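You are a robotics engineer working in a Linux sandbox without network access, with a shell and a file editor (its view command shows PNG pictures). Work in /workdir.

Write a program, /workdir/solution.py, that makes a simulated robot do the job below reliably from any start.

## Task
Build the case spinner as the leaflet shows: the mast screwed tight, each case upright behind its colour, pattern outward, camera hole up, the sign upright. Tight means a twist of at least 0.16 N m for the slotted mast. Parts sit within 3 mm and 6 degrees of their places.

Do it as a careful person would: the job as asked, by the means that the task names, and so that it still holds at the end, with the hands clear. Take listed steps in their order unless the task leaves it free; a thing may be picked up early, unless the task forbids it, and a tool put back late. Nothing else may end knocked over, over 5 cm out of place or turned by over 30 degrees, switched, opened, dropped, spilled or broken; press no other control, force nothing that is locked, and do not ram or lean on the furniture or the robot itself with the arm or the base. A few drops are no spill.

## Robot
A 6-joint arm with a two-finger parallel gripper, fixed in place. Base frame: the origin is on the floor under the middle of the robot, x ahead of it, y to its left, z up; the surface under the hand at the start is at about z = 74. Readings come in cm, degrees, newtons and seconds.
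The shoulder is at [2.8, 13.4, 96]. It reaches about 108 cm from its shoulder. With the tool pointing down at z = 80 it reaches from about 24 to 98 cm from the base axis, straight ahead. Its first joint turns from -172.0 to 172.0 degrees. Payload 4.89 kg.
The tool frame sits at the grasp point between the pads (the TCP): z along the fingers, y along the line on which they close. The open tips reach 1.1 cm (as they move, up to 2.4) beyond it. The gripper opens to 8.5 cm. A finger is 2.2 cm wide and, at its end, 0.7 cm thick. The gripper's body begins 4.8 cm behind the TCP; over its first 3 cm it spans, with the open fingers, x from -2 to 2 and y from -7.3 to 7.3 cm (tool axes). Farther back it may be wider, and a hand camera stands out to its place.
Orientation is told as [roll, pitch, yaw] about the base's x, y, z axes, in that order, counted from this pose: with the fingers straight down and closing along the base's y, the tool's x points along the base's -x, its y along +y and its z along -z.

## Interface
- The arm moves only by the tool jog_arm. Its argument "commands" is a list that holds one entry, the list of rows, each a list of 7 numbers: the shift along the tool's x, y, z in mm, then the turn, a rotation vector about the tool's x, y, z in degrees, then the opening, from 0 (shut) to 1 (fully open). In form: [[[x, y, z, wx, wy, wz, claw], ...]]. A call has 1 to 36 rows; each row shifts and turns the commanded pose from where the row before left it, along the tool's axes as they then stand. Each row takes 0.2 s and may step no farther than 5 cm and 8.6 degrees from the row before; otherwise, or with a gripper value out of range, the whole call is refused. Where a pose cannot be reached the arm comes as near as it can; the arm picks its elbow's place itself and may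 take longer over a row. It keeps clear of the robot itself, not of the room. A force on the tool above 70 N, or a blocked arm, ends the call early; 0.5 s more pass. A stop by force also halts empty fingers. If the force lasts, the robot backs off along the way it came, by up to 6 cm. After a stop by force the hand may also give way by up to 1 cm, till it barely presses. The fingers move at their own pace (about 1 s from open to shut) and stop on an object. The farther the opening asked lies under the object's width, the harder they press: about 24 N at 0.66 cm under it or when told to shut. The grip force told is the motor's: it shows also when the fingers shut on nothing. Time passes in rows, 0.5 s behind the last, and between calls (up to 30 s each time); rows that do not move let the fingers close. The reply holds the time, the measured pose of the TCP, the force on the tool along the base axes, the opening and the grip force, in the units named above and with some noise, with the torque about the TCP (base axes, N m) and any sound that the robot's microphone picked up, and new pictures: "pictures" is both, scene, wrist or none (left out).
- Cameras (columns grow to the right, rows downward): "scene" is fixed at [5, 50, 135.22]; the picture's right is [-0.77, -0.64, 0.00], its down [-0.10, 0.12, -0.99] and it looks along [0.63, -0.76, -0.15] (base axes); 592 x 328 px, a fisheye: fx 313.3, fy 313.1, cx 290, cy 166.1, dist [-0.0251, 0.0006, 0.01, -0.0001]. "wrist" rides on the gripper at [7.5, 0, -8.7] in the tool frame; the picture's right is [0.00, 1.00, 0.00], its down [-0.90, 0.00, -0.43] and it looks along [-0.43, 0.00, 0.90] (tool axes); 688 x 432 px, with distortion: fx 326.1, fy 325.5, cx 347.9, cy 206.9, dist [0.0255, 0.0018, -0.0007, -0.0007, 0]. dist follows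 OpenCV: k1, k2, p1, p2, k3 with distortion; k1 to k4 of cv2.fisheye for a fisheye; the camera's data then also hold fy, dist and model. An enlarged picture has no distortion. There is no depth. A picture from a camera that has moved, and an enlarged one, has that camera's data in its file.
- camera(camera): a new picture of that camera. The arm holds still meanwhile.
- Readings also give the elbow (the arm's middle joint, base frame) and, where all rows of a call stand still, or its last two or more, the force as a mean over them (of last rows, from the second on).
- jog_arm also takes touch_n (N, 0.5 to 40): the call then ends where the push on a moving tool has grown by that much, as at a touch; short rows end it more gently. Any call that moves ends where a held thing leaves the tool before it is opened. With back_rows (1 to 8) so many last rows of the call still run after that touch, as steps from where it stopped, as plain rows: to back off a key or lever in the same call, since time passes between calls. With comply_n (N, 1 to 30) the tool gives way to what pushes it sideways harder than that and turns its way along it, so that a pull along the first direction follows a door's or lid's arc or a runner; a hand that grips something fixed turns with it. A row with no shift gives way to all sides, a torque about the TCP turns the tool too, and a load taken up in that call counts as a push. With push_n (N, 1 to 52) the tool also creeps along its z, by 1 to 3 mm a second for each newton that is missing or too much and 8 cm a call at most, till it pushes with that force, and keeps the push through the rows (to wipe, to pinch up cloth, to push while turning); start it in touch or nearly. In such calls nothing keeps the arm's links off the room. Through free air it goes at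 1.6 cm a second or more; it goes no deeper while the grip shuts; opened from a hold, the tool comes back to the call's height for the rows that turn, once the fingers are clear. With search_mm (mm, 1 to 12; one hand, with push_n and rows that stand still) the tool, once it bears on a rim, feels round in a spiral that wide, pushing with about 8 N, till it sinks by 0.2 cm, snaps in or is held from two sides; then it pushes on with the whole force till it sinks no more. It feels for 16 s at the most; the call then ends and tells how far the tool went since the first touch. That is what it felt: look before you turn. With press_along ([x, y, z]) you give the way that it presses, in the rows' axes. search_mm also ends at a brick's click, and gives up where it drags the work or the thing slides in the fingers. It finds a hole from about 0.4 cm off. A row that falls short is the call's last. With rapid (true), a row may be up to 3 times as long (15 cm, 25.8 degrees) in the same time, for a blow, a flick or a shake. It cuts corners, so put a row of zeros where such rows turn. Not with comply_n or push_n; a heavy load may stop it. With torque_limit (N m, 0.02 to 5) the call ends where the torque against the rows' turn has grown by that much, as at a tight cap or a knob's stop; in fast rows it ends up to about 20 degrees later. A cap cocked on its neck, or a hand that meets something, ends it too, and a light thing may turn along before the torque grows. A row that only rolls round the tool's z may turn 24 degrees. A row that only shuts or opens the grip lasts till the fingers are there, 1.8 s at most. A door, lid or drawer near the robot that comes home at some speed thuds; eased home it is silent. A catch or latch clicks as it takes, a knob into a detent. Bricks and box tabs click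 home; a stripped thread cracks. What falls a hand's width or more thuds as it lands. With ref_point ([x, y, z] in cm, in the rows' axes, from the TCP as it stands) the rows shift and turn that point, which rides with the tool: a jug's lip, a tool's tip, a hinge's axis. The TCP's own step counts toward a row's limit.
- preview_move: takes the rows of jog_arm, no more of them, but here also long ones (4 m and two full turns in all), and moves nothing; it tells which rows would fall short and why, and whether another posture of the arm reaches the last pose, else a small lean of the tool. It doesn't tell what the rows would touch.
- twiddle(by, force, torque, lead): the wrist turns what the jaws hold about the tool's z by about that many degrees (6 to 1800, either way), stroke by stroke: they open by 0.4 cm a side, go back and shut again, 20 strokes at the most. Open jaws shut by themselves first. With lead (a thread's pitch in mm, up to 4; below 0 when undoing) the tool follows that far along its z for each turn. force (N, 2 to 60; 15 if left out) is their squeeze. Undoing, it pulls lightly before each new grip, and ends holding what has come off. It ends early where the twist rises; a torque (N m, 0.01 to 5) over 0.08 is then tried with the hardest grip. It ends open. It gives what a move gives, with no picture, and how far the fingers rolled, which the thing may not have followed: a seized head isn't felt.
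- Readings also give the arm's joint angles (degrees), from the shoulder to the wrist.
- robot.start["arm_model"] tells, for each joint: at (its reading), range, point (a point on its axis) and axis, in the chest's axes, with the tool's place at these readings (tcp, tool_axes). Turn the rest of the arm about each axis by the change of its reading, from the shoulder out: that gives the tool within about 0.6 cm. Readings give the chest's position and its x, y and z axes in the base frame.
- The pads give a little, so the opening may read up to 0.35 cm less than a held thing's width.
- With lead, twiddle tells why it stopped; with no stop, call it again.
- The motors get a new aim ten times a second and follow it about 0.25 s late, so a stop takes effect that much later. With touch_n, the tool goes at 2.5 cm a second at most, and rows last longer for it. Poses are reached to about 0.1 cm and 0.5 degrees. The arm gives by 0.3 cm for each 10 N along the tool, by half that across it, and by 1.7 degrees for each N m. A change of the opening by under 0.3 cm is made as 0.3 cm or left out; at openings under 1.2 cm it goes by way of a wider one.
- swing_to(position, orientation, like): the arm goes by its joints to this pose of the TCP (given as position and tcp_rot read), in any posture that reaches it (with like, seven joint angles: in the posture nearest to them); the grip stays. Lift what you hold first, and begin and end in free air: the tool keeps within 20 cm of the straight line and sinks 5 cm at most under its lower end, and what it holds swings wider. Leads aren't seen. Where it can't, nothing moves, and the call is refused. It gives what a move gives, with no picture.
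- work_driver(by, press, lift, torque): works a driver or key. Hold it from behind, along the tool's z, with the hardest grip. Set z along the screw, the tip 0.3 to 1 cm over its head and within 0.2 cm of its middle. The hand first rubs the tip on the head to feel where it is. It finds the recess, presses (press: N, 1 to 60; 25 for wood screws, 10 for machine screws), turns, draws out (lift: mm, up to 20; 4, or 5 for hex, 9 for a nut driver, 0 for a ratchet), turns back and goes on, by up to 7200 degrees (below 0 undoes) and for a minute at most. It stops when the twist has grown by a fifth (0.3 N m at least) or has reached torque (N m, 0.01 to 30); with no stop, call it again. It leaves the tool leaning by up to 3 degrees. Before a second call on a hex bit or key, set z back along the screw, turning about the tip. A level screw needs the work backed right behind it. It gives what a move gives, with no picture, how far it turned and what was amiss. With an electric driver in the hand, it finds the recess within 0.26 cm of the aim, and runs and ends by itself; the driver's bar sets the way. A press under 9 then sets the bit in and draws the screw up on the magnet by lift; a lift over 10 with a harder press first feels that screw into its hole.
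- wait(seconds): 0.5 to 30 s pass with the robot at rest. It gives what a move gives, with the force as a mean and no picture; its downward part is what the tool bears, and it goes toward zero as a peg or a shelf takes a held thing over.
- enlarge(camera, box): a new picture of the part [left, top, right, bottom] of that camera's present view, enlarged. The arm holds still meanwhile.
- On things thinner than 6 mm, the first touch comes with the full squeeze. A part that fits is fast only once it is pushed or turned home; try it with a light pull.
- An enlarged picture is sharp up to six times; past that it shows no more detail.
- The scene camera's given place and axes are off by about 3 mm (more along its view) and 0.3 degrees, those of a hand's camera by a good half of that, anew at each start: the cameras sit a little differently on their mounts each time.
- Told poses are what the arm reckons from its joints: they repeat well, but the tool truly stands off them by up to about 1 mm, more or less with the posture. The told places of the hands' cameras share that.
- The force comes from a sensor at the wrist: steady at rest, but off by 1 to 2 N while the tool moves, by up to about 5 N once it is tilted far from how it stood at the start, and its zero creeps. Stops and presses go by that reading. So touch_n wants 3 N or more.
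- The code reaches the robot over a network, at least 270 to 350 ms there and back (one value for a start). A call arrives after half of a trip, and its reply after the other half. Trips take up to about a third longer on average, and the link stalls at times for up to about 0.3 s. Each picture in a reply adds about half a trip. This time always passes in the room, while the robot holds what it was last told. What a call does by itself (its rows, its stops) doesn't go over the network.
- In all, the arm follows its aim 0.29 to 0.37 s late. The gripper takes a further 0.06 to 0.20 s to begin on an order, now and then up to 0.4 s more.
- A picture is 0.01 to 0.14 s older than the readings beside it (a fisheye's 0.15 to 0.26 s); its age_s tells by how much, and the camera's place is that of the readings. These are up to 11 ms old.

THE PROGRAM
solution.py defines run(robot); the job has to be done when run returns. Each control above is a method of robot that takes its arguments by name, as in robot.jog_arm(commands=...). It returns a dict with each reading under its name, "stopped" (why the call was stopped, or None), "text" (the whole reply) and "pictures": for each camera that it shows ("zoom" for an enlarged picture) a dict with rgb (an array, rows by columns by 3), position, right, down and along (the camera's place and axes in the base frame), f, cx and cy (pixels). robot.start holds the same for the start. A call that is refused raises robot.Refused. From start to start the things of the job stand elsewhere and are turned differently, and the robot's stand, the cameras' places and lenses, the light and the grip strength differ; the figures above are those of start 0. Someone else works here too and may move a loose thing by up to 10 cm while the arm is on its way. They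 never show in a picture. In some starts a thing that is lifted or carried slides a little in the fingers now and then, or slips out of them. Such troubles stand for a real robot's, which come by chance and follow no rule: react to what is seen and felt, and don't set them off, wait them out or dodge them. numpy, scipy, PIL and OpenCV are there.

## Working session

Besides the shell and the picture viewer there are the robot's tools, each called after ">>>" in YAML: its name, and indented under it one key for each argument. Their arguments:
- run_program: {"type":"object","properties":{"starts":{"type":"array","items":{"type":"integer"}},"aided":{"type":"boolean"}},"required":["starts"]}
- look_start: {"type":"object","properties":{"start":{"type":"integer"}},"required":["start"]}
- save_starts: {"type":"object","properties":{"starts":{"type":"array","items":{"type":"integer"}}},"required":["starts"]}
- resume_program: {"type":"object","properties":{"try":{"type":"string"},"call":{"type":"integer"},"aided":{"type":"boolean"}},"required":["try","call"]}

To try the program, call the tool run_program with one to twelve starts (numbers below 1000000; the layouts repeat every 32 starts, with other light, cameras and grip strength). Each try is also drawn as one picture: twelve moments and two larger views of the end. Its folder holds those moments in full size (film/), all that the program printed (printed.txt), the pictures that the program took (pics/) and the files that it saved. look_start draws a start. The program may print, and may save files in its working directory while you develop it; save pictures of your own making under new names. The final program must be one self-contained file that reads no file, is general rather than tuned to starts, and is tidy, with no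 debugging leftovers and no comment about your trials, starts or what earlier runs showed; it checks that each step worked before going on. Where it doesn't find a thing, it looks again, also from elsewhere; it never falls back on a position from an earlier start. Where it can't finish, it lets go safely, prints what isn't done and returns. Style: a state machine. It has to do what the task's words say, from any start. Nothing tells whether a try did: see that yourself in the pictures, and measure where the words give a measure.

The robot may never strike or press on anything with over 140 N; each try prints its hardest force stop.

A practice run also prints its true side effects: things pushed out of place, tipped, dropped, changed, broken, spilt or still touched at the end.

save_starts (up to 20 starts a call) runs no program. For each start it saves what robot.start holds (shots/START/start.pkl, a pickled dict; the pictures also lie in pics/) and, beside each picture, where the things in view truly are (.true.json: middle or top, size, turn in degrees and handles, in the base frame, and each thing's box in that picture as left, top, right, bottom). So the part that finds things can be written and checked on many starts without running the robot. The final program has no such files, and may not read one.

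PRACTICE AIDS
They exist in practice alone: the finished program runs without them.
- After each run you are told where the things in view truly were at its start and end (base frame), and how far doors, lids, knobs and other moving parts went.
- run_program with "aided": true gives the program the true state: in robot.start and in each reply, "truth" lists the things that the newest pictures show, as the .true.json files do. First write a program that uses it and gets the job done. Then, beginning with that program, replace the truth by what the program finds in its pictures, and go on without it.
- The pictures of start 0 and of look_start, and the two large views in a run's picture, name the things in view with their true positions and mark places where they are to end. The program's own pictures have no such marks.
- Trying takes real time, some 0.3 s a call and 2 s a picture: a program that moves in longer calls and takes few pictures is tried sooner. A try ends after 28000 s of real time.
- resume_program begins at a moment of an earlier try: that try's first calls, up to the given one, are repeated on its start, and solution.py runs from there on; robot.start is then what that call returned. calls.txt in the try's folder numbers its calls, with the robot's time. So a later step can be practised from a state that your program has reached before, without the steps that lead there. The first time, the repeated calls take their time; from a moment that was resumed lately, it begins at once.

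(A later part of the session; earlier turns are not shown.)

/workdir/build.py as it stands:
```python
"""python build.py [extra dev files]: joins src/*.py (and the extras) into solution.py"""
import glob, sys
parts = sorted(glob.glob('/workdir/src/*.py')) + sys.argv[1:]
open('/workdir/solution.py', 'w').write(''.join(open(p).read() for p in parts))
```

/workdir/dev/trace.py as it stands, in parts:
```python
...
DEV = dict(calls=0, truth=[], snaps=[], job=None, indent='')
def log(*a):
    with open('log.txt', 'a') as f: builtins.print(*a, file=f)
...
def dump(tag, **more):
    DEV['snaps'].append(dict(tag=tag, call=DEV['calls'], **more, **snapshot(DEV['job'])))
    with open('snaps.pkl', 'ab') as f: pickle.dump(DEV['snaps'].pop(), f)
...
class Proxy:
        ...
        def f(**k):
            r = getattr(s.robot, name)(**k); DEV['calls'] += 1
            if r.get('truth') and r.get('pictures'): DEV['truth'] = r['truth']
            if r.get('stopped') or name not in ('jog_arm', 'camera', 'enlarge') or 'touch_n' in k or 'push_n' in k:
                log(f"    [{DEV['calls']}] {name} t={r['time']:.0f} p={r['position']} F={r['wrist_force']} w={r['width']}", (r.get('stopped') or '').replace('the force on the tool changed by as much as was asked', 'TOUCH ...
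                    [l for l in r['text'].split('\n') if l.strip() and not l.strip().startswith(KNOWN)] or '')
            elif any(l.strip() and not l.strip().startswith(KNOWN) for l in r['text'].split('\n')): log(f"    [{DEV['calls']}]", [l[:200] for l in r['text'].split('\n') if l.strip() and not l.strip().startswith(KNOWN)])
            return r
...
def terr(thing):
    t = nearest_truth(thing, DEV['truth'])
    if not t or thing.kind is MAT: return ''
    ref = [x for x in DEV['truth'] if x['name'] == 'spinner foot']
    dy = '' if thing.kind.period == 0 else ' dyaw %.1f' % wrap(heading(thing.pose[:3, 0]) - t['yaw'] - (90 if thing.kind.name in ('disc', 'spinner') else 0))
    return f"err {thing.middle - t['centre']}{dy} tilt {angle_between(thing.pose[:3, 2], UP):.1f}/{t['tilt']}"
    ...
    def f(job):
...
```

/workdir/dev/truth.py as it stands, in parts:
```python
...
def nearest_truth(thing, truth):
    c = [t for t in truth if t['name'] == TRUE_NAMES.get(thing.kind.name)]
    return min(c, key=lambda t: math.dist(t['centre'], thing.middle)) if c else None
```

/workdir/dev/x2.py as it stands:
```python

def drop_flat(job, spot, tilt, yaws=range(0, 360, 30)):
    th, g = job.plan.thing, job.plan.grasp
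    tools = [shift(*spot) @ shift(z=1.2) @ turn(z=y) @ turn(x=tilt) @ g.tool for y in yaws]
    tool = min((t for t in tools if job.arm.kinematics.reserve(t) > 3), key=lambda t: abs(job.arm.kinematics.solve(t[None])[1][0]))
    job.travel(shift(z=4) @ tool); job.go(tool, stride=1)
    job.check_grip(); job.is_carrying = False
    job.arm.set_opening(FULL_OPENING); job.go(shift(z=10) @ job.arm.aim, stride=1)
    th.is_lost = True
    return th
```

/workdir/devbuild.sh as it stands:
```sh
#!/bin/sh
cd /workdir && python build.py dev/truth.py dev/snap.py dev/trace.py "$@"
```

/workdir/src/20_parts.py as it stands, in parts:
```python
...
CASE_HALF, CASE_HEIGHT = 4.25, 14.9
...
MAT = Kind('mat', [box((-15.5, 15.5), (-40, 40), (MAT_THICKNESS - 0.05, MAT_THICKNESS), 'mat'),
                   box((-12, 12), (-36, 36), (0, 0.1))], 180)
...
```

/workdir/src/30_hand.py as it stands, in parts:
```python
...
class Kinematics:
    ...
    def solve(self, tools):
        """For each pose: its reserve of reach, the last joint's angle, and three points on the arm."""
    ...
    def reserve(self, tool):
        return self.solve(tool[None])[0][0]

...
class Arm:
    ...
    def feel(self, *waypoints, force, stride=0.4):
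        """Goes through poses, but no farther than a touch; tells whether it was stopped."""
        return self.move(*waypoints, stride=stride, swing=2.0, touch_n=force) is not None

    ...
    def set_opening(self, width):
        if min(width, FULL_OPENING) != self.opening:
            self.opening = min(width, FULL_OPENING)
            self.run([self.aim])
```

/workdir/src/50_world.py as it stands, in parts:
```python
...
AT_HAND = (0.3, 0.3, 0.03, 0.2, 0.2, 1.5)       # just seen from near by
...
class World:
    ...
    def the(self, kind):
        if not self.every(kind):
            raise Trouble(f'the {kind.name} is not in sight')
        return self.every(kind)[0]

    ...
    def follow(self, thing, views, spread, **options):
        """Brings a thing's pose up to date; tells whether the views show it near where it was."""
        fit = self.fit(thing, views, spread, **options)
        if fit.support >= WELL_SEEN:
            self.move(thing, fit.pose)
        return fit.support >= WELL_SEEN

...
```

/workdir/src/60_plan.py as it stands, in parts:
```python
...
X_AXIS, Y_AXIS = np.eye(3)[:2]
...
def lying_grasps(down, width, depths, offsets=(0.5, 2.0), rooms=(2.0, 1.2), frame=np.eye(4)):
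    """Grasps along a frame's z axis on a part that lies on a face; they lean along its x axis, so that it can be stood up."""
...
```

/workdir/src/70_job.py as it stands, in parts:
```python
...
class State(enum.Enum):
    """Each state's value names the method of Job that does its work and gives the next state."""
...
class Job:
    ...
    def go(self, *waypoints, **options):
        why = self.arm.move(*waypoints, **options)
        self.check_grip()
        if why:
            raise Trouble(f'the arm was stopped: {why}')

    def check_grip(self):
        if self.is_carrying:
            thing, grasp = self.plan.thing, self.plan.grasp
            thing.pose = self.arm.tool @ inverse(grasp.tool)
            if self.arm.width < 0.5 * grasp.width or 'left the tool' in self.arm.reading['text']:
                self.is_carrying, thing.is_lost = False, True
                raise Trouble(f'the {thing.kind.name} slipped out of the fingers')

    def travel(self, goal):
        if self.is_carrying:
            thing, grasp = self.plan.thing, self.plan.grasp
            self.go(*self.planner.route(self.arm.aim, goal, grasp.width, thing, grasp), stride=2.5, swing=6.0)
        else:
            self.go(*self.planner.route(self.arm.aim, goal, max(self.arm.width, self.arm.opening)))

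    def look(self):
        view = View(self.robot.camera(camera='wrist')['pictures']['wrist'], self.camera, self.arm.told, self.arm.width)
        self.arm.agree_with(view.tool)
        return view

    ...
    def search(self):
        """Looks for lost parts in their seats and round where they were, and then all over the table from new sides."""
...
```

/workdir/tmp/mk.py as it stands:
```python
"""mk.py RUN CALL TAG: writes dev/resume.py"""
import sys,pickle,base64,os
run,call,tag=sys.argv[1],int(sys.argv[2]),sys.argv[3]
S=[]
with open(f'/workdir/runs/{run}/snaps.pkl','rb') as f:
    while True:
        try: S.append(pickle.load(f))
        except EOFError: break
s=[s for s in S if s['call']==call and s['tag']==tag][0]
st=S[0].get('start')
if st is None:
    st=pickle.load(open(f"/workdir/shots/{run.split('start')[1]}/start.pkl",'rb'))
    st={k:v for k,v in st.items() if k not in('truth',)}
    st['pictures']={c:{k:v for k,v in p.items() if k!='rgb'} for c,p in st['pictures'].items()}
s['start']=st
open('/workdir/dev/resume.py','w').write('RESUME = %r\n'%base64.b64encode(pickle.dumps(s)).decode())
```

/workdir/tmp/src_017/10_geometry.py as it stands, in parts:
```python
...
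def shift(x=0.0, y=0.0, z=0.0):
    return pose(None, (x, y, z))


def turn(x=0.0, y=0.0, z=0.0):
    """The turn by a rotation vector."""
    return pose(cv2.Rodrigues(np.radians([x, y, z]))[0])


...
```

>>> resume_program:
  try: "017_start130"
  call: 384
  aided: true

```text
start 130: the program ran to its end; ended at 1843 s after 381 calls; force stops 0; side effects: none; picture: runs/021_start130/film.png
truly, at the start (base frame, cm): wide bearing ring middle [61.0, 8.6, 75.2], turned -158.0 degrees; small collar middle [70.4, 17.9, 75.2], turned -69.0 degrees; case holder middle [68.8, -33.4, 77.8], turned -7.0 degrees; orange flower case middle [85.8, 26.5, 82.3], turned -90.0 degrees; case holder middle [61.2, -24.9, 77.8], turned 47.0 degrees; green star case middle [85.8, -25.5, 82.3], turned -90.0 degrees; case holder middle [54.5, -9.3, 74.9], turned 85.0 degrees; blue dragon case middle [85.8, 38.5, 82.3], turned -90.0 degrees; case holder middle [73.1, -21.7, 77.8], turned 89.0 degrees; pink dotted case middle [85.8, -13.5, 82.3], turned -90.0 degrees; spinner disc middle [63.2, 33.7, 76.1], turned 115.0 degrees; shop sign middle [78.0, -21.5, 77.8], turned -90.0 degrees; slotted mast middle [76.6, -5.5, 76.2], turned 174.0 degrees; spinner foot middle [74.5, 6.5, 78.4], turned -90.0 degrees; spinner work mat middle [74.5, 6.5, 75.6], turned -90.0 degrees
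truly, at the end (base frame, cm): case holder middle [74.3, 0.7, 80.3], turned -1.0 degrees; orange flower case middle [88.3, 5.1, 77.6], turned 90.0 degrees; case holder middle [74.6, 12.4, 80.3], turned 178.0 degrees; green star case middle [74.6, 12.7, 85.8], turned 178.0 degrees; case holder middle [68.6, 6.6, 80.3], turned -90.0 degrees; blue dragon case middle [73.7, 9.0, 86.0], turned 151.0 degrees; case holder middle [78.2, 6.4, 80.2], turned 89.0 degrees; pink dotted case middle [74.4, 0.4, 85.8], turned -1.0 degrees; spinner disc middle [74.4, 6.5, 78.2], turned 89.0 degrees; shop sign middle [78.0, -21.5, 77.8], turned -90.0 degrees; slotted mast middle [74.5, 6.5, 88.4], turned -149.0 degrees; spinner work mat middle [74.5, 6.5, 75.6], turned -90.0 degrees; leaflet middle [104.0, 6.5, 87.3], turned -90.0 degrees; black dummy phone middle [102.3, 11.1, 143.5], turned -92.0 degrees; white dummy phone middle [102.3, 19.7, 143.5], turned -87.0 degrees
Trouble in state TAKE: the fingers met something on their way to the blue case
No longer in its place: the orange case in its holder
Trouble in state CHECK: the orange case in its holder is not as it should be
No longer in its place: the holder behind orange
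Trouble in state CHOOSE: there is no way to put the holder behind orange
Trouble in state CHOOSE: there is no way to put the holder behind orange
Trouble in state CHOOSE: there is no way to put the holder behind orange
Trouble in state SEARCH: the holder cannot be found
Trouble in state SEARCH: the holder cannot be found
Trouble in state CHOOSE: there is no way to put the holder behind orange
Trouble in state CHOOSE: there is no way to put the holder behind orange
Trouble in state CHOOSE: there is no way to put the holder behind orange
Trouble in state CHOOSE: there is no way to put the holder behind orange
Trouble in state CHOOSE: there is no way to put the holder behind orange
Not done: the holder behind orange, the blue case in its holder, the orange case in its holder, the sign in the slot
```

```bash
cd /workdir && cat > tmp/lg.sh <<'EOF'
#!/bin/sh
# lg.sh RUN FROM TO : compact log
sed -n "${2:-1},${3:-200}p" /workdir/runs/$1*/log.txt | sed -E 's/ +/ /g; s/\[ /[/g; s/ \]/]/g; s/([^0-9])0\./\1./g; s/ cpu=[0-9]+//; s/jog_arm t=[0-9]+ //' | grep -v "^CHOOSE\|^REACH\|^CARRY\|^RELEASE\|^CHECK\|^START\|times; it has" | cut -c1-${4:-190}
EOF
chmod +x tmp/lg.sh; tmp/lg.sh 021 1 70
```

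```text
 plan DETOUR blue case cost=4.8 from [62.54 26.26 75.36] on its front att=[-39.12 -22.26 119.65] to att=[.22 -45. .28] tcp=[. 1.13 7.43] w=8.5 open=9.3
 fit[388] blue case SEATED s=.87 n=181 d=[-.02 .1 -.01] r=[.5 .1 -.4] err [.18 -.09 -.] dyaw -.2 tilt 90.5/180
 at pick: err [.17 -.09 -.04] dyaw -.3 tilt 90.0/180
TAKE call=388 t=1005
 [390] p=[62.05, 26.89, 77.27] F=[.0, .3, 1.6] w=8.56 stopped in row 18: TOUCH 
>> Trouble in state TAKE: the fingers met something on their way to the blue case
RECOVER call=390 t=1012
REVIEW call=391 t=1015
 [392] ['heard: thud']
 fit[397] spinner ON_THE_POST s=.66 n=1139 d=[-.02 .03 .] r=[. . .2] err [.17 -.02 1.92] dyaw .1 tilt .1/0
 fit[397] holder SEATED GONE? s=.26 n=149 d=[-. . .08] r=[1.1 1. .1] err [-.18 .04 -.01] dyaw .2 tilt 1.6/9
 fit[397] holder SEATED GONE? s=.36 n=174 d=[-.03 .07 -.05] r=[.3 -.1 .2] err [.2 -.08 -.03] dyaw .2 tilt .3/0
 fit[397] orange case SEATED GONE? s=.12 n=299 d=[-.16 -.21 -.02] r=[-1.1 1.7 .2] err [-1.07 .14 -.07] dyaw .3 tilt 2.6/102
 fit[401] spinner ON_THE_POST s=.48 n=533 d=[-. -.02 .] r=[-. -. .2] err [.17 . 1.92] dyaw .2 tilt .1/0
 fit[401] spinner ON_THE_POST s=.06 n=363 d=[.16 -.04 -.] r=[-. -. -1.4] err [2.55 5.1 1.92] dyaw -30.1 tilt .0/0
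 fit[401] spinner ON_THE_POST s=.08 n=370 d=[-.15 .13 .] r=[. . 4.5] err [5.34 8.88 1.92] dyaw 13.4 tilt .0/0
 fit[401] orange case SEATED SITS s=.18 n=234 d=[.1 -.14 -.1] r=[1.8 -.3 2.4] err [-.76 .14 -.17] dyaw 2.5 tilt 4.8/102
 fit[407] spinner ON_THE_POST s=.49 n=1512 d=[.01 -. .] r=[-. . .2] err [.16 -.02 1.92] dyaw .2 tilt .1/0
 fit[407] orange case SEATED SITS s=.12 n=552 d=[-.06 .06 -.25] r=[.4 1.8 .5] err [-1.14 .26 -.3] dyaw .7 tilt 3.9/102
 fit[407] orange case GUESSED SITS s=.14 n=609 d=[-.24 -.54 -.24] r=[-.4 2.4 1.6] err [-.65 .15 -.32] dyaw 1.8 tilt 3.6/102
 fit[407] orange case GUESSED SITS s=.13 n=662 d=[.03 -.57 -.29] r=[-1.1 .6 3.1] err [-.72 .19 .64] dyaw 3.2 tilt 2.1/102
 fit[407] orange case GUESSED SITS s=.21 n=705 d=[-.02 -.6 -.5] r=[.4 1.5 -.5] err [-.5 .25 1.91] dyaw -.4 tilt 3.8/102
 fit[407] orange case GUESSED SITS s=.23 n=765 d=[.05 -.98 -.19] r=[-3.6 1.4 -.4] err [-.62 .32 4.22] dyaw -.3 tilt 1.6/102
>> No longer in its place: the orange case in its holder
SEARCH call=407 t=1048
 fit[411] spinner ON_THE_POST s=.49 n=541 d=[-. -. -.] r=[-. . .1] err [.17 -.02 1.92] dyaw .1 tilt .1/0
 fit[411] spinner ON_THE_POST s=.06 n=360 d=[.09 .02 .] r=[-. -. -3.6] err [2.58 5.01 1.92] dyaw -32.3 tilt .0/0
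 fit[411] spinner ON_THE_POST s=.09 n=375 d=[-.14 .19 .] r=[. . 4.1] err [5.33 8.82 1.92] dyaw 13.0 tilt .0/0
 fit[411] orange case SEATED SITS s=.20 n=233 d=[.12 -.34 -.38] r=[1.5 .6 1.8] err [-.61 .28 -.45] dyaw 1.9 tilt 4.6/102
 fit[417] spinner ON_THE_POST s=.50 n=1515 d=[.01 . .] r=[. . .2] err [.16 -.02 1.92] dyaw .2 tilt .1/0
 fit[417] orange case SEATED SITS s=.11 n=558 d=[-.06 .05 -.23] r=[.5 1.7 .7] err [-1.13 .25 -.28] dyaw .8 tilt 3.9/102
 fit[417] orange case GUESSED SITS s=.15 n=574 d=[-.27 -.57 -.07] r=[-.2 2.4 2.3] err [-.59 .13 -.15] dyaw 2.5 tilt 3.8/102
 fit[417] orange case GUESSED SITS s=.13 n=641 d=[.03 -.6 -.2] r=[-1.4 .7 2.5] err [-.72 .19 .72] dyaw 2.6 tilt 1.8/102
 fit[417] orange case GUESSED SITS s=.18 n=716 d=[-.02 -.59 -.21] r=[-.5 1.7 -1.] err [-.61 .28 2.21] dyaw -.8 tilt 3.1/102
 fit[417] orange case GUESSED SITS s=.22 n=763 d=[-. -.97 -.11] r=[-3.6 2. -.1] err [-.64 .33 4.29] dyaw .0 tilt 2.1/102
 missing [] cam [.02 -.01 -.42] [-.16 -.11 .33]
 plan the orange case in its holder cost=1.7 from [81.95 6.3 85.72] upright att=[10.12 11.36 88.23] to att=[9.95 -.11 89.05] tcp=[-3.39 . 14.6] w=1.14 open=3.1
 fit[427] orange case SEATED s=.82 n=158 d=[.01 -. -.1] r=[. .5 .] err [.02 .13 -.15] dyaw .4 tilt 11.9/102
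 at pick: err [.04 .06 -.05] dyaw .3 tilt 11.8/102
TAKE call=427 t=1090
 [430] p=[83.31, 2.9, 92.65] F=[.0, .4, .2] w=3.16 
 fit[431] orange case AT_HAND s=.92 n=202 d=[.01 -.02 -.] r=[.1 -. -.] err [.06 .07 -.06] dyaw .3 tilt 11.9/102
 width 1.16
LOWER call=434 t=1108
 grip[435] w=1.16 firm .88 d=[-.02 .01 -.] r=[-1.2 .1 -.7] | slid .88 d=[-.02 .01 -.] r=[-1.2 .1 -.7] | true [. .33 -.17] tilt 91
 fit[435] spinner ON_THE_POST s=.75 n=352 d=[.1 -.03 -.] r=[-. . .4] err [.06 .01 1.92] dyaw -.6 tilt .1/0
 grip[437] w=1.16 firm .90 d=[-.02 .01 -.] r=[-1.3 .1 -.7] | slid .90 d=[-.02 .01 -.] r=[-1.3 .1 -.7] | true [.04 .26 -.16] tilt 90
 fit[437] spinner ON_THE_POST s=.60 n=474 d=[.02 .02 -.] r=[. . .1] err [.05 -. 1.92] dyaw -.5 tilt .1/0
 fit[437] spinner ON_THE_POST s=.07 n=101 d=[-.12 .09 -.] r=[-. . -2.5] err [-1.32 8.42 1.92] dyaw -4.0 tilt .0/0
 fit[437] spinner ON_THE_POST s=.63 n=443 d=[-.46 .08 -.] r=[. . -8.4] err [.03 -. 1.92] dyaw -.5 tilt .0/0
 [439] p=[80.39, 2.93, 94.02] F=[.4, 1.0, 1.4] w=1.11 stopped in row 36: TOUCH 
 height 1.24 off=[.67 .08]
 grip[440] w=1.11 firm .77 d=[-.02 . .] r=[-1.2 -. -.9] | slid .77 d=[-.02 . .] r=[-1.2 -. -.9] | true [.02 .32 -.12] tilt 90
 height 1.24 off=[.71 .06]
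 grip[442] w=1.11 firm .90 d=[-.02 . .] r=[-1.3 . -.9] | slid .90 d=[-.02 . .] r=[-1.3 . -.9] | true [-.02 .36 -.13] tilt 90
 fit[442] spinner ON_THE_POST s=.62 n=437 d=[-.02 -.01 -.] r=[-. . -.2] err [.17 . 1.92] dyaw .3 tilt .1/0
 fit[442] spinner ON_THE_POST s=.08 n=100 d=[.09 .15 -.] r=[-. -. -1.8] err [-1.45 8.85 1.92] dyaw -2.3 tilt .0/0
 fit[442] spinner ON_THE_POST s=.62 n=467 d=[-.51 .07 -.] r=[. . -8.6] err [.16 . 1.92] dyaw .4 tilt .0/0
 [444] p=[80.36, 2.88, 94.22] F=[-.1, .2, .6] w=1.16 stopped in row 35: TOUCH 
 height 1.44 off=[.54 .05]
 grip[445] w=1.16 firm .84 d=[-.02 -.01 .] r=[-1.5 -. -1.] | slid .84 d=[-.02 -.01 .] r=[-1.5 -. -1.] | true [.01 .35 -.11] tilt 90
 height 1.45 off=[.54 .09]
 grip[447] w=1.16 firm .90 d=[-.02 -. .] r=[-1.5 . -.9] | slid .90 d=[-.02 -. .] r=[-1.5 . -.9] | true [.02 .32 -.14] tilt 91
```

```bash
cd /workdir && OMP_NUM_THREADS=1 python tmp/rv.py 1 021_start130:388r 021_start130:393r 021_start130:395r 021_start130:397r; sed -n 5,9p runs/021_start130/log.txt | cut -c1-250
```

```text
  at pick: err [ 0.17 -0.09 -0.04] dyaw -0.3 tilt 90.0/180
TAKE call=388 t=1005 cpu=1
    [390] jog_arm t=1012 p=[62.05, 26.89, 77.27] F=[0.0, 0.3, 1.6] w=8.56 stopped in row 18: TOUCH 
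>> Trouble in state TAKE: the fingers met something on their way to the blue case
RECOVER call=390 t=1012 cpu=1
```

View /workdir/tmp/a.png

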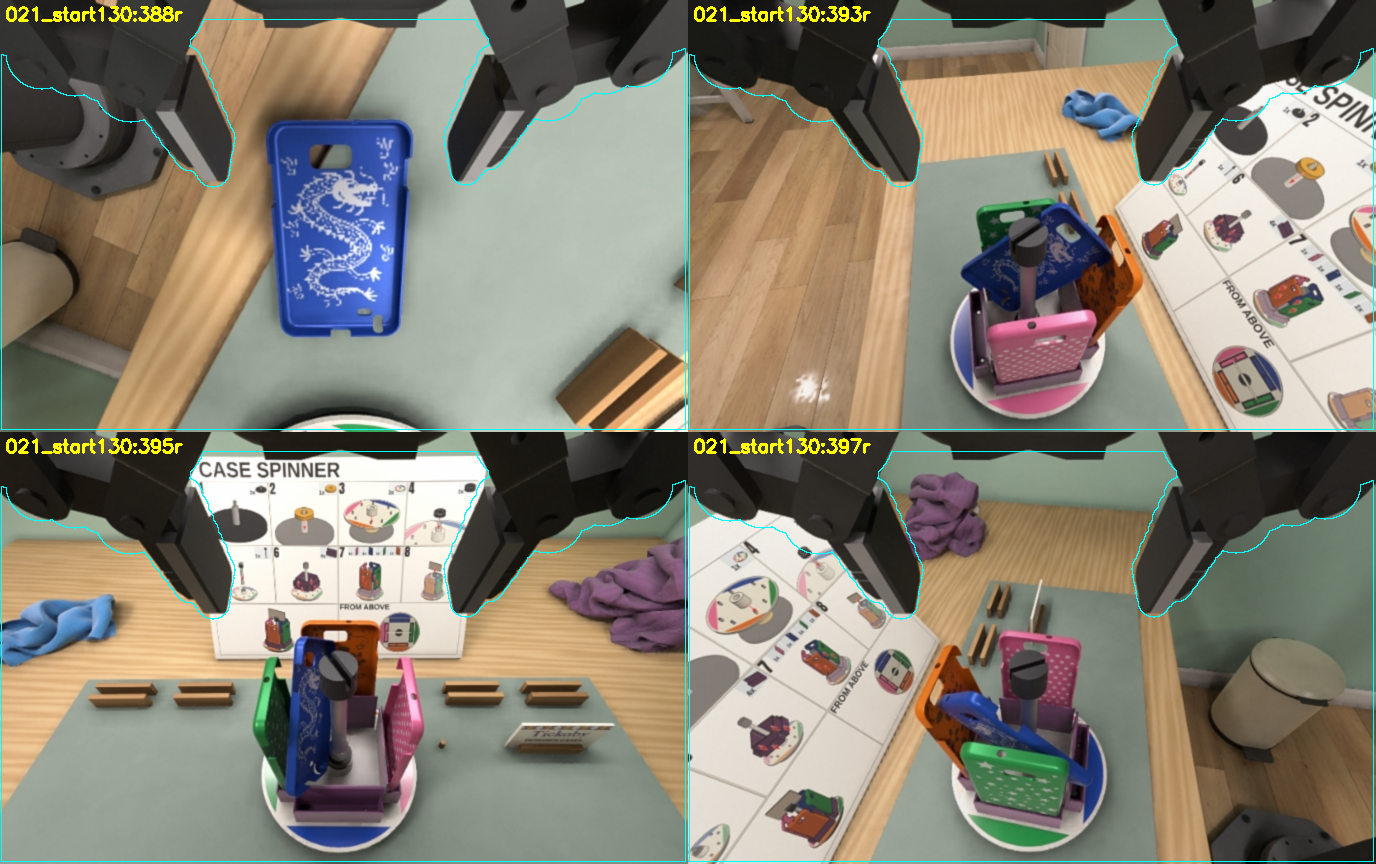

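```bash
cd /workdir && cat > dev/x3.py <<'EOF'

def PRELUDE(job):
    kind = drop_flat(job, job.world.the(MAT).middle * (1, 1, 0) + (-5, 17, 74.8), -22, (20,)).kind
    job.search()
    th = job.world.the(kind); log('found', th.rest, th.middle, terr(th)); dump('choose')
    across = shift(-CASE_HALF, 0, CASE_HEIGHT / 2) @ turn(y=90)
    for depth in (-0.15, 0.05, 0.25, 0.45):
        G = [g for g in lying_grasps(Y_AXIS, 8.5, (depth,), (-0.8,), (0.8,), across) if abs(g.tool[2, 2] + 0.707) < 0.01]
        g = max(G, key=lambda g: (th.pose @ g.tool)[2, 0] + min(0, job.arm.kinematics.reserve(th.pose @ g.tool)))
        tool = th.pose @ g.tool
        job.travel(tool @ shift(z=-6)); job.go(tool @ shift(z=-2.5), stride=1)
        job.world.follow(th, [job.look()], AT_HAND, reaches=(0.5, 0.25, 0.12)); tool = th.pose @ g.tool
        job.arm.call('wait', seconds=1); f0 = job.arm.force
        job.arm.feel(tool, force=12, stride=0.2); job.arm.reading = job.robot.wait(seconds=1)
        log('depth', depth, 'short by', (job.arm.tool - tool)[2, 3], 'force', job.arm.force - f0, job.arm.width)
        job.go(shift(z=1.2) @ job.arm.aim, stride=0.3); job.look(); log('  lifted', nearest_truth(th, DEV['truth'])['centre'])
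        job.go(shift(z=-1.2) @ job.arm.aim, stride=0.3); job.arm.set_opening(0); w = job.arm.width
        job.go(shift(z=1.2) @ job.arm.aim, stride=0.3); job.look(); log('  shut', w, job.arm.width, nearest_truth(th, DEV['truth'])['centre'], nearest_truth(th, DEV['truth'])['tilt'])
        job.go(shift(z=-1.15) @ job.arm.aim, stride=0.3); job.arm.set_opening(8.5); job.go(job.arm.aim @ shift(z=-3), stride=0.5); job.look(); log('  left', nearest_truth(th, DEV['truth'])['centre'])
        if nearest_truth(th, DEV['truth'])['centre'][2] > 76: break
    return State.END
EOF
python tmp/mk.py 017_start137 357 lower && ./devbuild.sh dev/resume.py dev/x2.py dev/x3.py
```

```text
(no output)
```

>>> resume_program:
  try: "017_start137"
  call: 357
  aided: true

```text
start 137: the program ran to its end; ended at 1279 s after 163 calls; force stops 0; side effects: designer blue is still touched; picture: runs/022_start137/film.png
truly, at the start (base frame, cm): wide bearing ring middle [66.4, 14.5, 75.2], turned 175.0 degrees; small collar middle [80.0, 22.4, 75.2], turned 79.0 degrees; case holder middle [67.8, -17.4, 77.8], turned 125.0 degrees; orange flower case middle [90.8, 31.5, 82.3], turned -90.0 degrees; case holder middle [75.2, -7.5, 77.8], turned -4.0 degrees; green star case middle [90.8, -20.5, 82.3], turned -90.0 degrees; case holder middle [60.8, -16.3, 77.0], turned -90.0 degrees; blue dragon case middle [90.8, 43.5, 82.3], turned -90.0 degrees; case holder middle [78.0, -23.0, 77.8], turned -58.0 degrees; pink dotted case middle [90.8, -8.5, 82.3], turned -90.0 degrees; spinner disc middle [72.8, 41.0, 76.1], turned 55.0 degrees; shop sign middle [83.0, -16.5, 77.8], turned -90.0 degrees; slotted mast middle [83.0, -2.5, 82.7], turned -90.0 degrees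; spinner foot middle [79.5, 11.5, 78.4], turned -90.0 degrees; spinner work mat middle [79.5, 11.5, 75.6], turned -90.0 degrees
truly, at the end (base frame, cm): case holder middle [76.6, 16.6, 80.3], turned -150.0 degrees; orange flower case middle [82.4, 6.2, 85.7], turned 29.0 degrees; case holder middle [82.3, 6.5, 80.3], turned 29.0 degrees; green star case middle [84.8, 14.7, 85.8], turned 120.0 degrees; case holder middle [84.5, 14.5, 80.3], turned 120.0 degrees; blue dragon case middle [77.9, 2.4, 114.3], turned 170.0 degrees; case holder middle [74.5, 8.6, 80.3], turned -60.0 degrees; pink dotted case middle [74.2, 8.4, 85.8], turned -60.0 degrees; spinner disc middle [79.5, 11.5, 78.2], turned 30.0 degrees; shop sign middle [83.0, -16.5, 77.8], turned -90.0 degrees; slotted mast middle [79.5, 11.5, 88.4], turned -90.0 degrees; black dummy phone middle [107.3, 16.1, 143.5], turned -92.0 degrees; spinner work mat middle [79.5, 11.5, 75.6], turned -90.0 degrees; white dummy phone middle [107.3, 24.7, 143.5], turned -87.0 degrees
Trouble in state SURVEY: min() iterable argument is empty
Trouble in state REACH: the blue case is not where it was
Trouble in state TAKE: the fingers met something on their way to the blue case
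Trouble in state REVIEW: the spinner cannot be made out
Trouble in state REVIEW: the spinner cannot be made out
Trouble in state REVIEW: the spinner cannot be made out
Trouble in state REVIEW: the spinner cannot be made out
Trouble in state REVIEW: the spinner cannot be made out
Trouble in state REVIEW: the spinner cannot be made out
Trouble in state REVIEW: the spinner cannot be made out
Trouble in state REVIEW: the spinner cannot be made out
Trouble in state REVIEW: the spinner cannot be made out
Not done: the blue case in its holder, the sign in the slot
```

```bash
cd /workdir && tmp/lg.sh 022 | grep -v " wait "
```

```text
>> Trouble in state SURVEY: min() iterable argument is empty
RECOVER call=357 t=989
LOWER call=359 t=1001
 grip[360] w=1.17 firm .37 d=[.06 .07 .03] r=[4.6 -.1 -.6] | slid .37 d=[.06 .07 .03] r=[4.6 -.1 -.6] | true [2.8 -.89 .22] tilt 96
 grip[362] w=1.17 firm .39 d=[.07 .06 .03] r=[4.5 -. -.5] | slid .39 d=[.07 .06 .03] r=[4.5 -. -.5] | true [2.83 -.84 .17] tilt 92
 [364] p=[91.04, -16.69, 94.3] F=[-.2, .0, -.1] w=1.17 stopped in row 10: TOUCH 
 height 4.68 off=[1.27 -.04]
 grip[365] w=1.17 firm .39 d=[.08 .07 .03] r=[4.7 -.1 -.5] | slid .39 d=[.08 .07 .03] r=[4.7 -.1 -.5] | true [2.82 -.84 .25] tilt 92
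 height 4.69 off=[1.25 -.03]
 grip[367] w=1.17 firm .39 d=[.08 .07 .03] r=[4.7 -.1 -.5] | slid .39 d=[.08 .07 .03] r=[4.7 -.1 -.5] | true [2.82 -.92 .23] tilt 92
 grip[369] w=1.17 firm .36 d=[.08 .03 .02] r=[4.5 -. -.2] | slid .36 d=[.08 .03 .02] r=[4.5 -. -.2] | true [2.81 -.91 .19] tilt 92
 [371] p=[90.18, -16.68, 94.35] F=[-.6, .1, .6] w=1.17 stopped in row 9: TOUCH 
 height 4.69 off=[.36 .]
 grip[372] w=1.17 firm .36 d=[.06 .03 .03] r=[4.5 -.1 -.2] | slid .36 d=[.06 .03 .03] r=[4.5 -.1 -.2] | true [2.79 -.92 .15] tilt 92
 height 4.68 off=[.38 -.02]
 grip[374] w=1.17 firm .36 d=[.06 .03 .03] r=[4.5 -. -.2] | slid .36 d=[.06 .03 .03] r=[4.5 -. -.2] | true [2.81 -.93 .17] tilt 92
 grip[376] w=1.17 firm .41 d=[.11 .07 .03] r=[4.8 -.1 -.6] | slid .41 d=[.11 .07 .03] r=[4.8 -.1 -.6] | true [2.89 -.9 .23] tilt 92
 [378] p=[91.12, -16.72, 94.31] F=[.3, -.1, .0] w=1.17 stopped in row 10: TOUCH 
 height 4.70 off=[1.3 -.07]
 grip[379] w=1.17 firm .41 d=[.11 .07 .03] r=[4.9 -.1 -.6] | slid .41 d=[.11 .07 .03] r=[4.9 -.1 -.6] | true [2.86 -.94 .22] tilt 92
 height 4.69 off=[1.32 -.06]
 grip[381] w=1.17 firm .40 d=[.11 .07 .03] r=[4.9 -.1 -.6] | slid .40 d=[.11 .07 .03] r=[4.9 -.1 -.6] | true [2.81 -.92 .13] tilt 92
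 [383] p=[90.97, -16.68, 94.33] F=[.0, -.2, .0] w=1.17 stopped in row 10: TOUCH 
 height 4.68 off=[1.18 -.06]
 grip[384] w=1.17 firm .41 d=[.12 .07 .03] r=[5. -.1 -.7] | slid .41 d=[.12 .07 .03] r=[5. -.1 -.7] | true [2.82 -.88 .15] tilt 92
 height 4.71 off=[1.16 -.07]
 grip[386] w=1.17 firm .42 d=[.12 .07 .03] r=[5.1 -.1 -.6] | slid .42 d=[.12 .07 .03] r=[5.1 -.1 -.6] | true [2.89 -.95 .18] tilt 93
 grip[388] w=1.17 firm .41 d=[.14 .08 .03] r=[5.1 -.2 -.7] | slid .41 d=[.14 .08 .03] r=[5.1 -.2 -.7] | true [2.83 -.97 .17] tilt 93
 [390] p=[91.34, -16.71, 94.29] F=[.1, -.9, .4] w=1.12 stopped in row 10: TOUCH 
 height 4.65 off=[1.56 -.04]
 grip[391] w=1.12 firm .41 d=[.15 .08 .04] r=[5.4 -.2 -.5] | slid .41 d=[.15 .08 .04] r=[5.4 -.2 -.5] | true [2.85 -.97 .2] tilt 93
 height 4.67 off=[1.55 -.06]
 grip[393] w=1.12 firm .42 d=[.16 .08 .04] r=[5.4 -.1 -.5] | slid .42 d=[.16 .08 .04] r=[5.4 -.1 -.5] | true [2.81 -.97 .18] tilt 93
 grip[395] w=1.12 firm .40 d=[.11 .08 .04] r=[5.4 -.2 -.4] | slid .40 d=[.11 .08 .04] r=[5.4 -.2 -.4] | true [2.85 -.93 .17] tilt 92
 [397] p=[90.75, -16.71, 94.33] F=[.3, -.5, 1.0] w=1.12 stopped in row 10: TOUCH 
 height 4.75 off=[1.12 -.08]
 grip[398] w=1.12 firm .43 d=[.15 .08 .04] r=[5.4 -.1 -.5] | slid .43 d=[.15 .08 .04] r=[5.4 -.1 -.5] | true [2.82 -.96 .14] tilt 92
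 height 4.71 off=[1.11 -.06]
 grip[400] w=1.12 firm .44 d=[.16 .08 .04] r=[5.5 -.1 -.5] | slid .44 d=[.16 .08 .04] r=[5.5 -.1 -.5] | true [2.79 -1.03 .19] tilt 92
 grip[402] w=1.12 firm .45 d=[.14 .09 .04] r=[5.5 -.1 -.6] | slid .45 d=[.14 .09 .04] r=[5.5 -.1 -.6] | true [2.86 -.97 .13] tilt 93
 [404] p=[91.39, -16.69, 94.31] F=[.3, -.1, -.1] w=1.12 stopped in row 11: TOUCH 
 height 4.65 off=[1.75 -.01]
 grip[405] w=1.12 firm .37 d=[.09 .1 .03] r=[5. -.2 -1.7] | slid .37 d=[.09 .1 .03] r=[5. -.2 -1.7] | true [2.91 -1.01 .17] tilt 93
 height 4.69 off=[1.76 .01]
 grip[407] w=1.12 firm .32 d=[.03 .05 .03] r=[4.7 -.2 -1.3] | slid .32 d=[.03 .05 .03] r=[4.7 -.2 -1.3] | true [2.88 -1.07 .11] tilt 93
 grip[409] w=1.12 firm .44 d=[.1 .07 .04] r=[5.6 -.1 -.4] | slid .44 d=[.1 .07 .04] r=[5.6 -.1 -.4] | true [2.81 -1.06 .15] tilt 93
 [411] p=[90.46, -16.72, 94.33] F=[-.6, .1, .4] w=1.12 stopped in row 10: TOUCH 
 height 4.72 off=[.98 -.03]
 grip[412] w=1.12 firm .38 d=[.08 .07 .03] r=[4.9 -.1 -1.7] | slid .38 d=[.08 .07 .03] r=[4.9 -.1 -1.7] | true [2.81 -1.05 .14] tilt 92
 height 4.73 off=[.96 -.02]
 grip[414] w=1.12 firm .45 d=[.1 .09 .04] r=[5.7 -.1 -.6] | slid .45 d=[.1 .09 .04] r=[5.7 -.1 -.6] | true [2.86 -1.09 .1] tilt 92
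 grip[416] w=1.12 firm .12 d=[-.01 -.05 .] r=[1.6 -. -.4] | slid .12 d=[-.01 -.05 .] r=[1.6 -. -.4] | true [2.87 -1.07 .12] tilt 93
 grip[418] w=1.12 firm .31 d=[.08 .05 .03] r=[4.9 -.1 -1.3] | slid .31 d=[.08 .05 .03] r=[4.9 -.1 -1.3] | true [2.9 -1.02 .15] tilt 96
 grip[420] w=1.12 firm .14 d=[-.02 -.05 .] r=[1.7 -. -.4] | slid .14 d=[-.02 -.05 .] r=[1.7 -. -.4] | true [2.84 -1.06 .16] tilt 93
 [422] p=[91.5, -16.64, 94.28] F=[-.1, -.5, .5] w=1.12 stopped in row 10: TOUCH 
 height 4.61 off=[.99 .02]
 grip[423] w=1.12 firm .19 d=[-.02 -.04 .01] r=[2.1 -.1 -.5] | slid .19 d=[-.02 -.04 .01] r=[2.1 -.1 -.5] | true [2.85 -1.09 .18] tilt 96
 height 4.59 off=[.98 .01]
 grip[425] w=1.12 firm .16 d=[-.01 -.04 .01] r=[2.2 -.1 -.5] | slid .16 d=[-.01 -.04 .01] r=[2.2 -.1 -.5] | true [2.89 -1.1 .11] tilt 96
 grip[427] w=1.12 firm .15 d=[-.02 -.06 .] r=[1.5 -.1 -.3] | slid .15 d=[-.02 -.06 .] r=[1.5 -.1 -.3] | true [2.83 -1.07 .11] tilt 96
 grip[429] w=1.12 firm .13 d=[-.01 -.06 .] r=[1. -. -.2] | slid .13 d=[-.01 -.06 .] r=[1. -. -.2] | true [2.88 -1.11 .18] tilt 96
 [431] p=[90.62, -16.65, 91.84] F=[.2, -.6, -.2] w=1.12 stopped in row 29: TOUCH 
 height 2.14 off=[-.15 -.03]
REVIEW call=434 t=1104
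 fit[441] spinner ON_THE_POST s=.77 n=1209 d=[-.02 -.02 .] r=[. . .1] err [.1 -.05 1.9] dyaw -.3 tilt .1/0
 fit[441] holder SEATED GONE? s=.40 n=173 d=[.05 -.03 .] r=[.2 -.6 -.] err [.04 -.06 .01] dyaw -.3 tilt .6/0
 plan the blue case in its holder cost=1.2 from [91.12 -20.59 82.22] upright att=[-10. .01 -90.03] to att=[4.94 -8.59 29.73] tcp=[3.39 . 14.6] w=1.14 open=3.1
>> Trouble in state REACH: the blue case is not where it was
RECOVER call=445 t=1127
SEARCH call=445 t=1127
 missing [] cam [-.09 -.3 .07] [-.09 .02 .09]
REVIEW call=451 t=1138
 fit[457] spinner ON_THE_POST s=.76 n=1240 d=[.01 -.02 .] r=[-. -. .] err [.11 -.03 1.91] dyaw -.3 tilt .1/0
 fit[457] holder SEATED GONE? s=.42 n=170 d=[.05 -.03 -.03] r=[.3 -1.2 .3] err [.03 -.02 -.02] dyaw .0 tilt 1.2/0
 plan DETOUR blue case cost=3.9 from [93.77 -16.86 77.24] on its front att=[-.5 -10.83 -.67] to att=[-17.5 -30.31 -30.] tcp=[. 1.11 9.32] w=8.5 open=9.3
 fit[461] blue case SEATED s=.88 n=186 d=[. .02 -.01] r=[. -. .] err [.05 -.15 .06] dyaw .4 tilt 114.2/157
 at pick: err [.04 -.15 .04] dyaw .4 tilt 114.2/157
TAKE call=461 t=1161
 [463] p=[95.62, -16.81, 78.45] F=[1.5, .3, .6] w=8.56 stopped in row 19: TOUCH 
>> Trouble in state TAKE: the fingers met something on their way to the blue case
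RECOVER call=463 t=1169
REVIEW call=464 t=1172
 fit[470] spinner ON_THE_POST s=.03 n=1045 d=[-.02 .01 .] r=[. . 2.1] err [.11 -.05 1.9] dyaw 1.8 tilt .1/0
>> Trouble in state REVIEW: the spinner cannot be made out
RECOVER call=470 t=1184
REVIEW call=470 t=1184
 fit[476] spinner ON_THE_POST s=.03 n=1074 d=[-.01 .02 .] r=[-. -. -1.1] err [.09 -.05 1.9] dyaw -1.3 tilt .1/0
>> Trouble in state REVIEW: the spinner cannot be made out
RECOVER call=476 t=1196
REVIEW call=476 t=1196
 fit[482] spinner ON_THE_POST s=.03 n=1062 d=[-.03 .02 .] r=[-. -. -1.] err [.1 -.06 1.9] dyaw -1.3 tilt .1/0
>> Trouble in state REVIEW: the spinner cannot be made out
RECOVER call=482 t=1207
REVIEW call=482 t=1207
 fit[488] spinner ON_THE_POST s=.03 n=1242 d=[-.01 . .] r=[. . .5] err [.11 -.04 1.9] dyaw .3 tilt .1/0
>> Trouble in state REVIEW: the spinner cannot be made out
RECOVER call=488 t=1218
REVIEW call=488 t=1218
 fit[494] spinner ON_THE_POST s=.03 n=1099 d=[-.04 .02 .] r=[-. -. -.9] err [.11 -.08 1.9] dyaw -1.2 tilt .1/0
>> Trouble in state REVIEW: the spinner cannot be made out
RECOVER call=494 t=1229
REVIEW call=494 t=1229
 fit[500] spinner ON_THE_POST s=.03 n=1087 d=[-.04 . .] r=[-. -. -.9] err [.13 -.06 1.9] dyaw -1.2 tilt .1/0
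>> Trouble in state REVIEW: the spinner cannot be made out
RECOVER call=500 t=1240
REVIEW call=500 t=1240
 fit[506] spinner ON_THE_POST s=.03 n=1110 d=[-.03 .01 .] r=[-. -. -1.] err [.11 -.06 1.9] dyaw -1.2 tilt .1/0
>> Trouble in state REVIEW: the spinner cannot be made out
RECOVER call=506 t=1252
REVIEW call=506 t=1252
 fit[512] spinner ON_THE_POST s=.04 n=1112 d=[.01 .01 .] r=[-. -. -.8] err [.1 -.03 1.9] dyaw -1.0 tilt .1/0
>> Trouble in state REVIEW: the spinner cannot be made out
RECOVER call=512 t=1263
REVIEW call=512 t=1263
 fit[518] spinner ON_THE_POST s=.04 n=1119 d=[-.01 .01 .] r=[-. -. -.8] err [.11 -.04 1.9] dyaw -1.0 tilt .1/0
>> Trouble in state REVIEW: the spinner cannot be made out
RECOVER call=518 t=1274
GIVE_UP call=518 t=1274
>> Not done: the blue case in its holder, the sign in the slot
END t=1279 setbacks=12
```

```bash
cd /workdir && cat > dev/x2.py <<'EOF'

def drop_flat(job, centre, tilt, yaws=range(0, 360, 30)):
    th, g = job.plan.thing, job.plan.grasp
    tools = [shift(*centre) @ turn(z=y) @ shift(0, math.copysign(th.kind.half[2], tilt), 2.0) @ turn(x=tilt) @ g.tool for y in yaws]
    tool = min((t for t in tools if job.arm.kinematics.reserve(shift(z=4) @ t) > 1), key=lambda t: abs(job.arm.kinematics.solve(t[None])[1][0]))
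    job.travel(shift(z=4) @ tool); job.arm.feel(shift(z=-2) @ tool, force=3)
    job.check_grip(); job.is_carrying = False
    job.arm.set_opening(4); job.go(job.arm.aim @ shift(z=-8), stride=1)
    th.is_lost = True
    return th
def guarded(f):
    def g(job):
        try: return f(job)
        except Exception: log(traceback.format_exc()); return State.END
    return g
EOF
sed -i 's/^def PRELUDE/@guarded\ndef PRELUDE/; s/(-5, 17, 74.8), -22, (20,))/(-4, 25, 74.8), -25)/' dev/x3.py && ./devbuild.sh dev/resume.py dev/x2.py dev/x3.py
```

```text
(no output)
```

>>> resume_program:
  try: "017_start137"
  call: 357
  aided: true

```text
start 137: the program ran to its end; ended at 1061 s after 29 calls; force stops 0; side effects: designer green is still touched; spinner mast is still touched; picture: runs/023_start137/film.png
truly, at the start (base frame, cm): wide bearing ring middle [66.4, 14.5, 75.2], turned 175.0 degrees; small collar middle [80.0, 22.4, 75.2], turned 79.0 degrees; case holder middle [67.8, -17.4, 77.8], turned 125.0 degrees; orange flower case middle [90.8, 31.5, 82.3], turned -90.0 degrees; case holder middle [75.2, -7.5, 77.8], turned -4.0 degrees; green star case middle [90.8, -20.5, 82.3], turned -90.0 degrees; case holder middle [60.8, -16.3, 77.0], turned -90.0 degrees; blue dragon case middle [90.8, 43.5, 82.3], turned -90.0 degrees; case holder middle [78.0, -23.0, 77.8], turned -58.0 degrees; pink dotted case middle [90.8, -8.5, 82.3], turned -90.0 degrees; spinner disc middle [72.8, 41.0, 76.1], turned 55.0 degrees; shop sign middle [83.0, -16.5, 77.8], turned -90.0 degrees; slotted mast middle [83.0, -2.5, 82.7], turned -90.0 degrees; spinner foot middle [79.5, 11.5, 78.4], turned -90.0 degrees; spinner work mat middle [79.5,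 11.5, 75.6], turned -90.0 degrees
truly, at the end (base frame, cm): case holder middle [77.3, 17.2, 80.4], turned -160.0 degrees; orange flower case middle [81.2, 5.9, 85.8], turned 20.0 degrees; case holder middle [81.2, 6.3, 80.3], turned 20.0 degrees; green star case middle [85.4, 13.8, 85.8], turned 109.0 degrees; case holder middle [84.8, 13.7, 80.4], turned 109.0 degrees; blue dragon case middle [72.6, 33.0, 75.4], turned -150.0 degrees; case holder middle [73.8, 9.8, 80.3], turned -70.0 degrees; pink dotted case middle [73.5, 9.7, 85.8], turned -70.0 degrees; spinner disc middle [79.3, 11.7, 78.3], turned 20.0 degrees; shop sign middle [83.0, -16.5, 77.8], turned -90.0 degrees; spinner work mat middle [79.5, 11.5, 75.6], turned -90.0 degrees; leaflet middle [109.0, 11.5, 87.3], turned -90.0 degrees
```

```bash
cd /workdir && tmp/lg.sh 023 1 50 | grep -v " wait "
```

```text
 [359] p=[71.65, 35.48, 90.82] F=[.7, .0, 1.6] w=1.17 stopped in row 12: TOUCH 
SEARCH call=361 t=1001
 missing [] cam [-.09 -.3 .07] [-.09 .02 .09]
found on its back [72.73 32.95 75.35] err [.13 -.05 -.05] dyaw .2 tilt 90.0/0
 [369] ['the wrist leant on something, up to 26 N']
 [370] ['the wrist leant on something, up to 51 N', 'hardest press of base, trunk or arm so far: 51 N']
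 fit[371] blue case AT_HAND s=.94 n=163 d=[.01 . .] r=[. .1 .] err [.11 -.06 -.05] dyaw .2 tilt 90.0/0
 [373] p=[72.97, 32.75, 77.78] F=[.8, -1.3, .0] w=8.47 ['the forearm leant on something, up to 44 N', 'hardest press of base, trunk or arm so far: 51 N']
depth -.15 short by .7688966645169018 force [.1 .3 .2] 8.47
 [375] ['the forearm leant on something, up to 40 N', 'hardest press of base, trunk or arm so far: 51 N']
 lifted [72.6, 33.0, 75.4]
 [377] ['the forearm leant on something, up to 37 N', 'hardest press of base, trunk or arm so far: 51 N']
 [378] ['the forearm leant on something, up to 40 N', 'hardest press of base, trunk or arm so far: 51 N']
 [379] ['the wrist leant on something, up to 14 N', 'hardest press of base, trunk or arm so far: 51 N']
 shut 1.28 .0 [72.6, 33.0, 75.4] 0
 [381] ['the wrist leant on something, up to 12 N', 'hardest press of base, trunk or arm so far: 51 N']
 [382] ['the wrist leant on something, up to 10 N', 'hardest press of base, trunk or arm so far: 51 N']
 [383] ['the forearm leant on something, up to 13 N', 'hardest press of base, trunk or arm so far: 51 N']
 left [72.6, 33.0, 75.4]
 [385] ['the wrist leant on something, up to 35 N', 'hardest press of base, trunk or arm so far: 51 N']
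 [386] p=[73.91, 31.46, 79.44] F=[.6, -1.4, 1.6] w=8.51 stopped in row 7: the arm was blocked (hand on something outside) ['the wrist leant on something, up to 72 N', 'hardest press of base,
Traceback (most recent call last):
 File "solution.py", line 2047, in g
 try: return f(job)
 ~^^^^^
 File "solution.py", line 2061, in PRELUDE
 job.travel(tool @ shift(z=-6)); job.go(tool @ shift(z=-2.5), stride=1)
 ~~~~~~^^^^^^^^^^^^^^^^^^^^^^^^^^^^^^^^
 File "solution.py", line 1502, in go
 raise Trouble(f'the arm was stopped: {why}')
<run_path>.Trouble: the arm was stopped: stopped in row 7: the arm was blocked (hand on something outside); the commanded pose is now the measured one

END t=1061 setbacks=0
```

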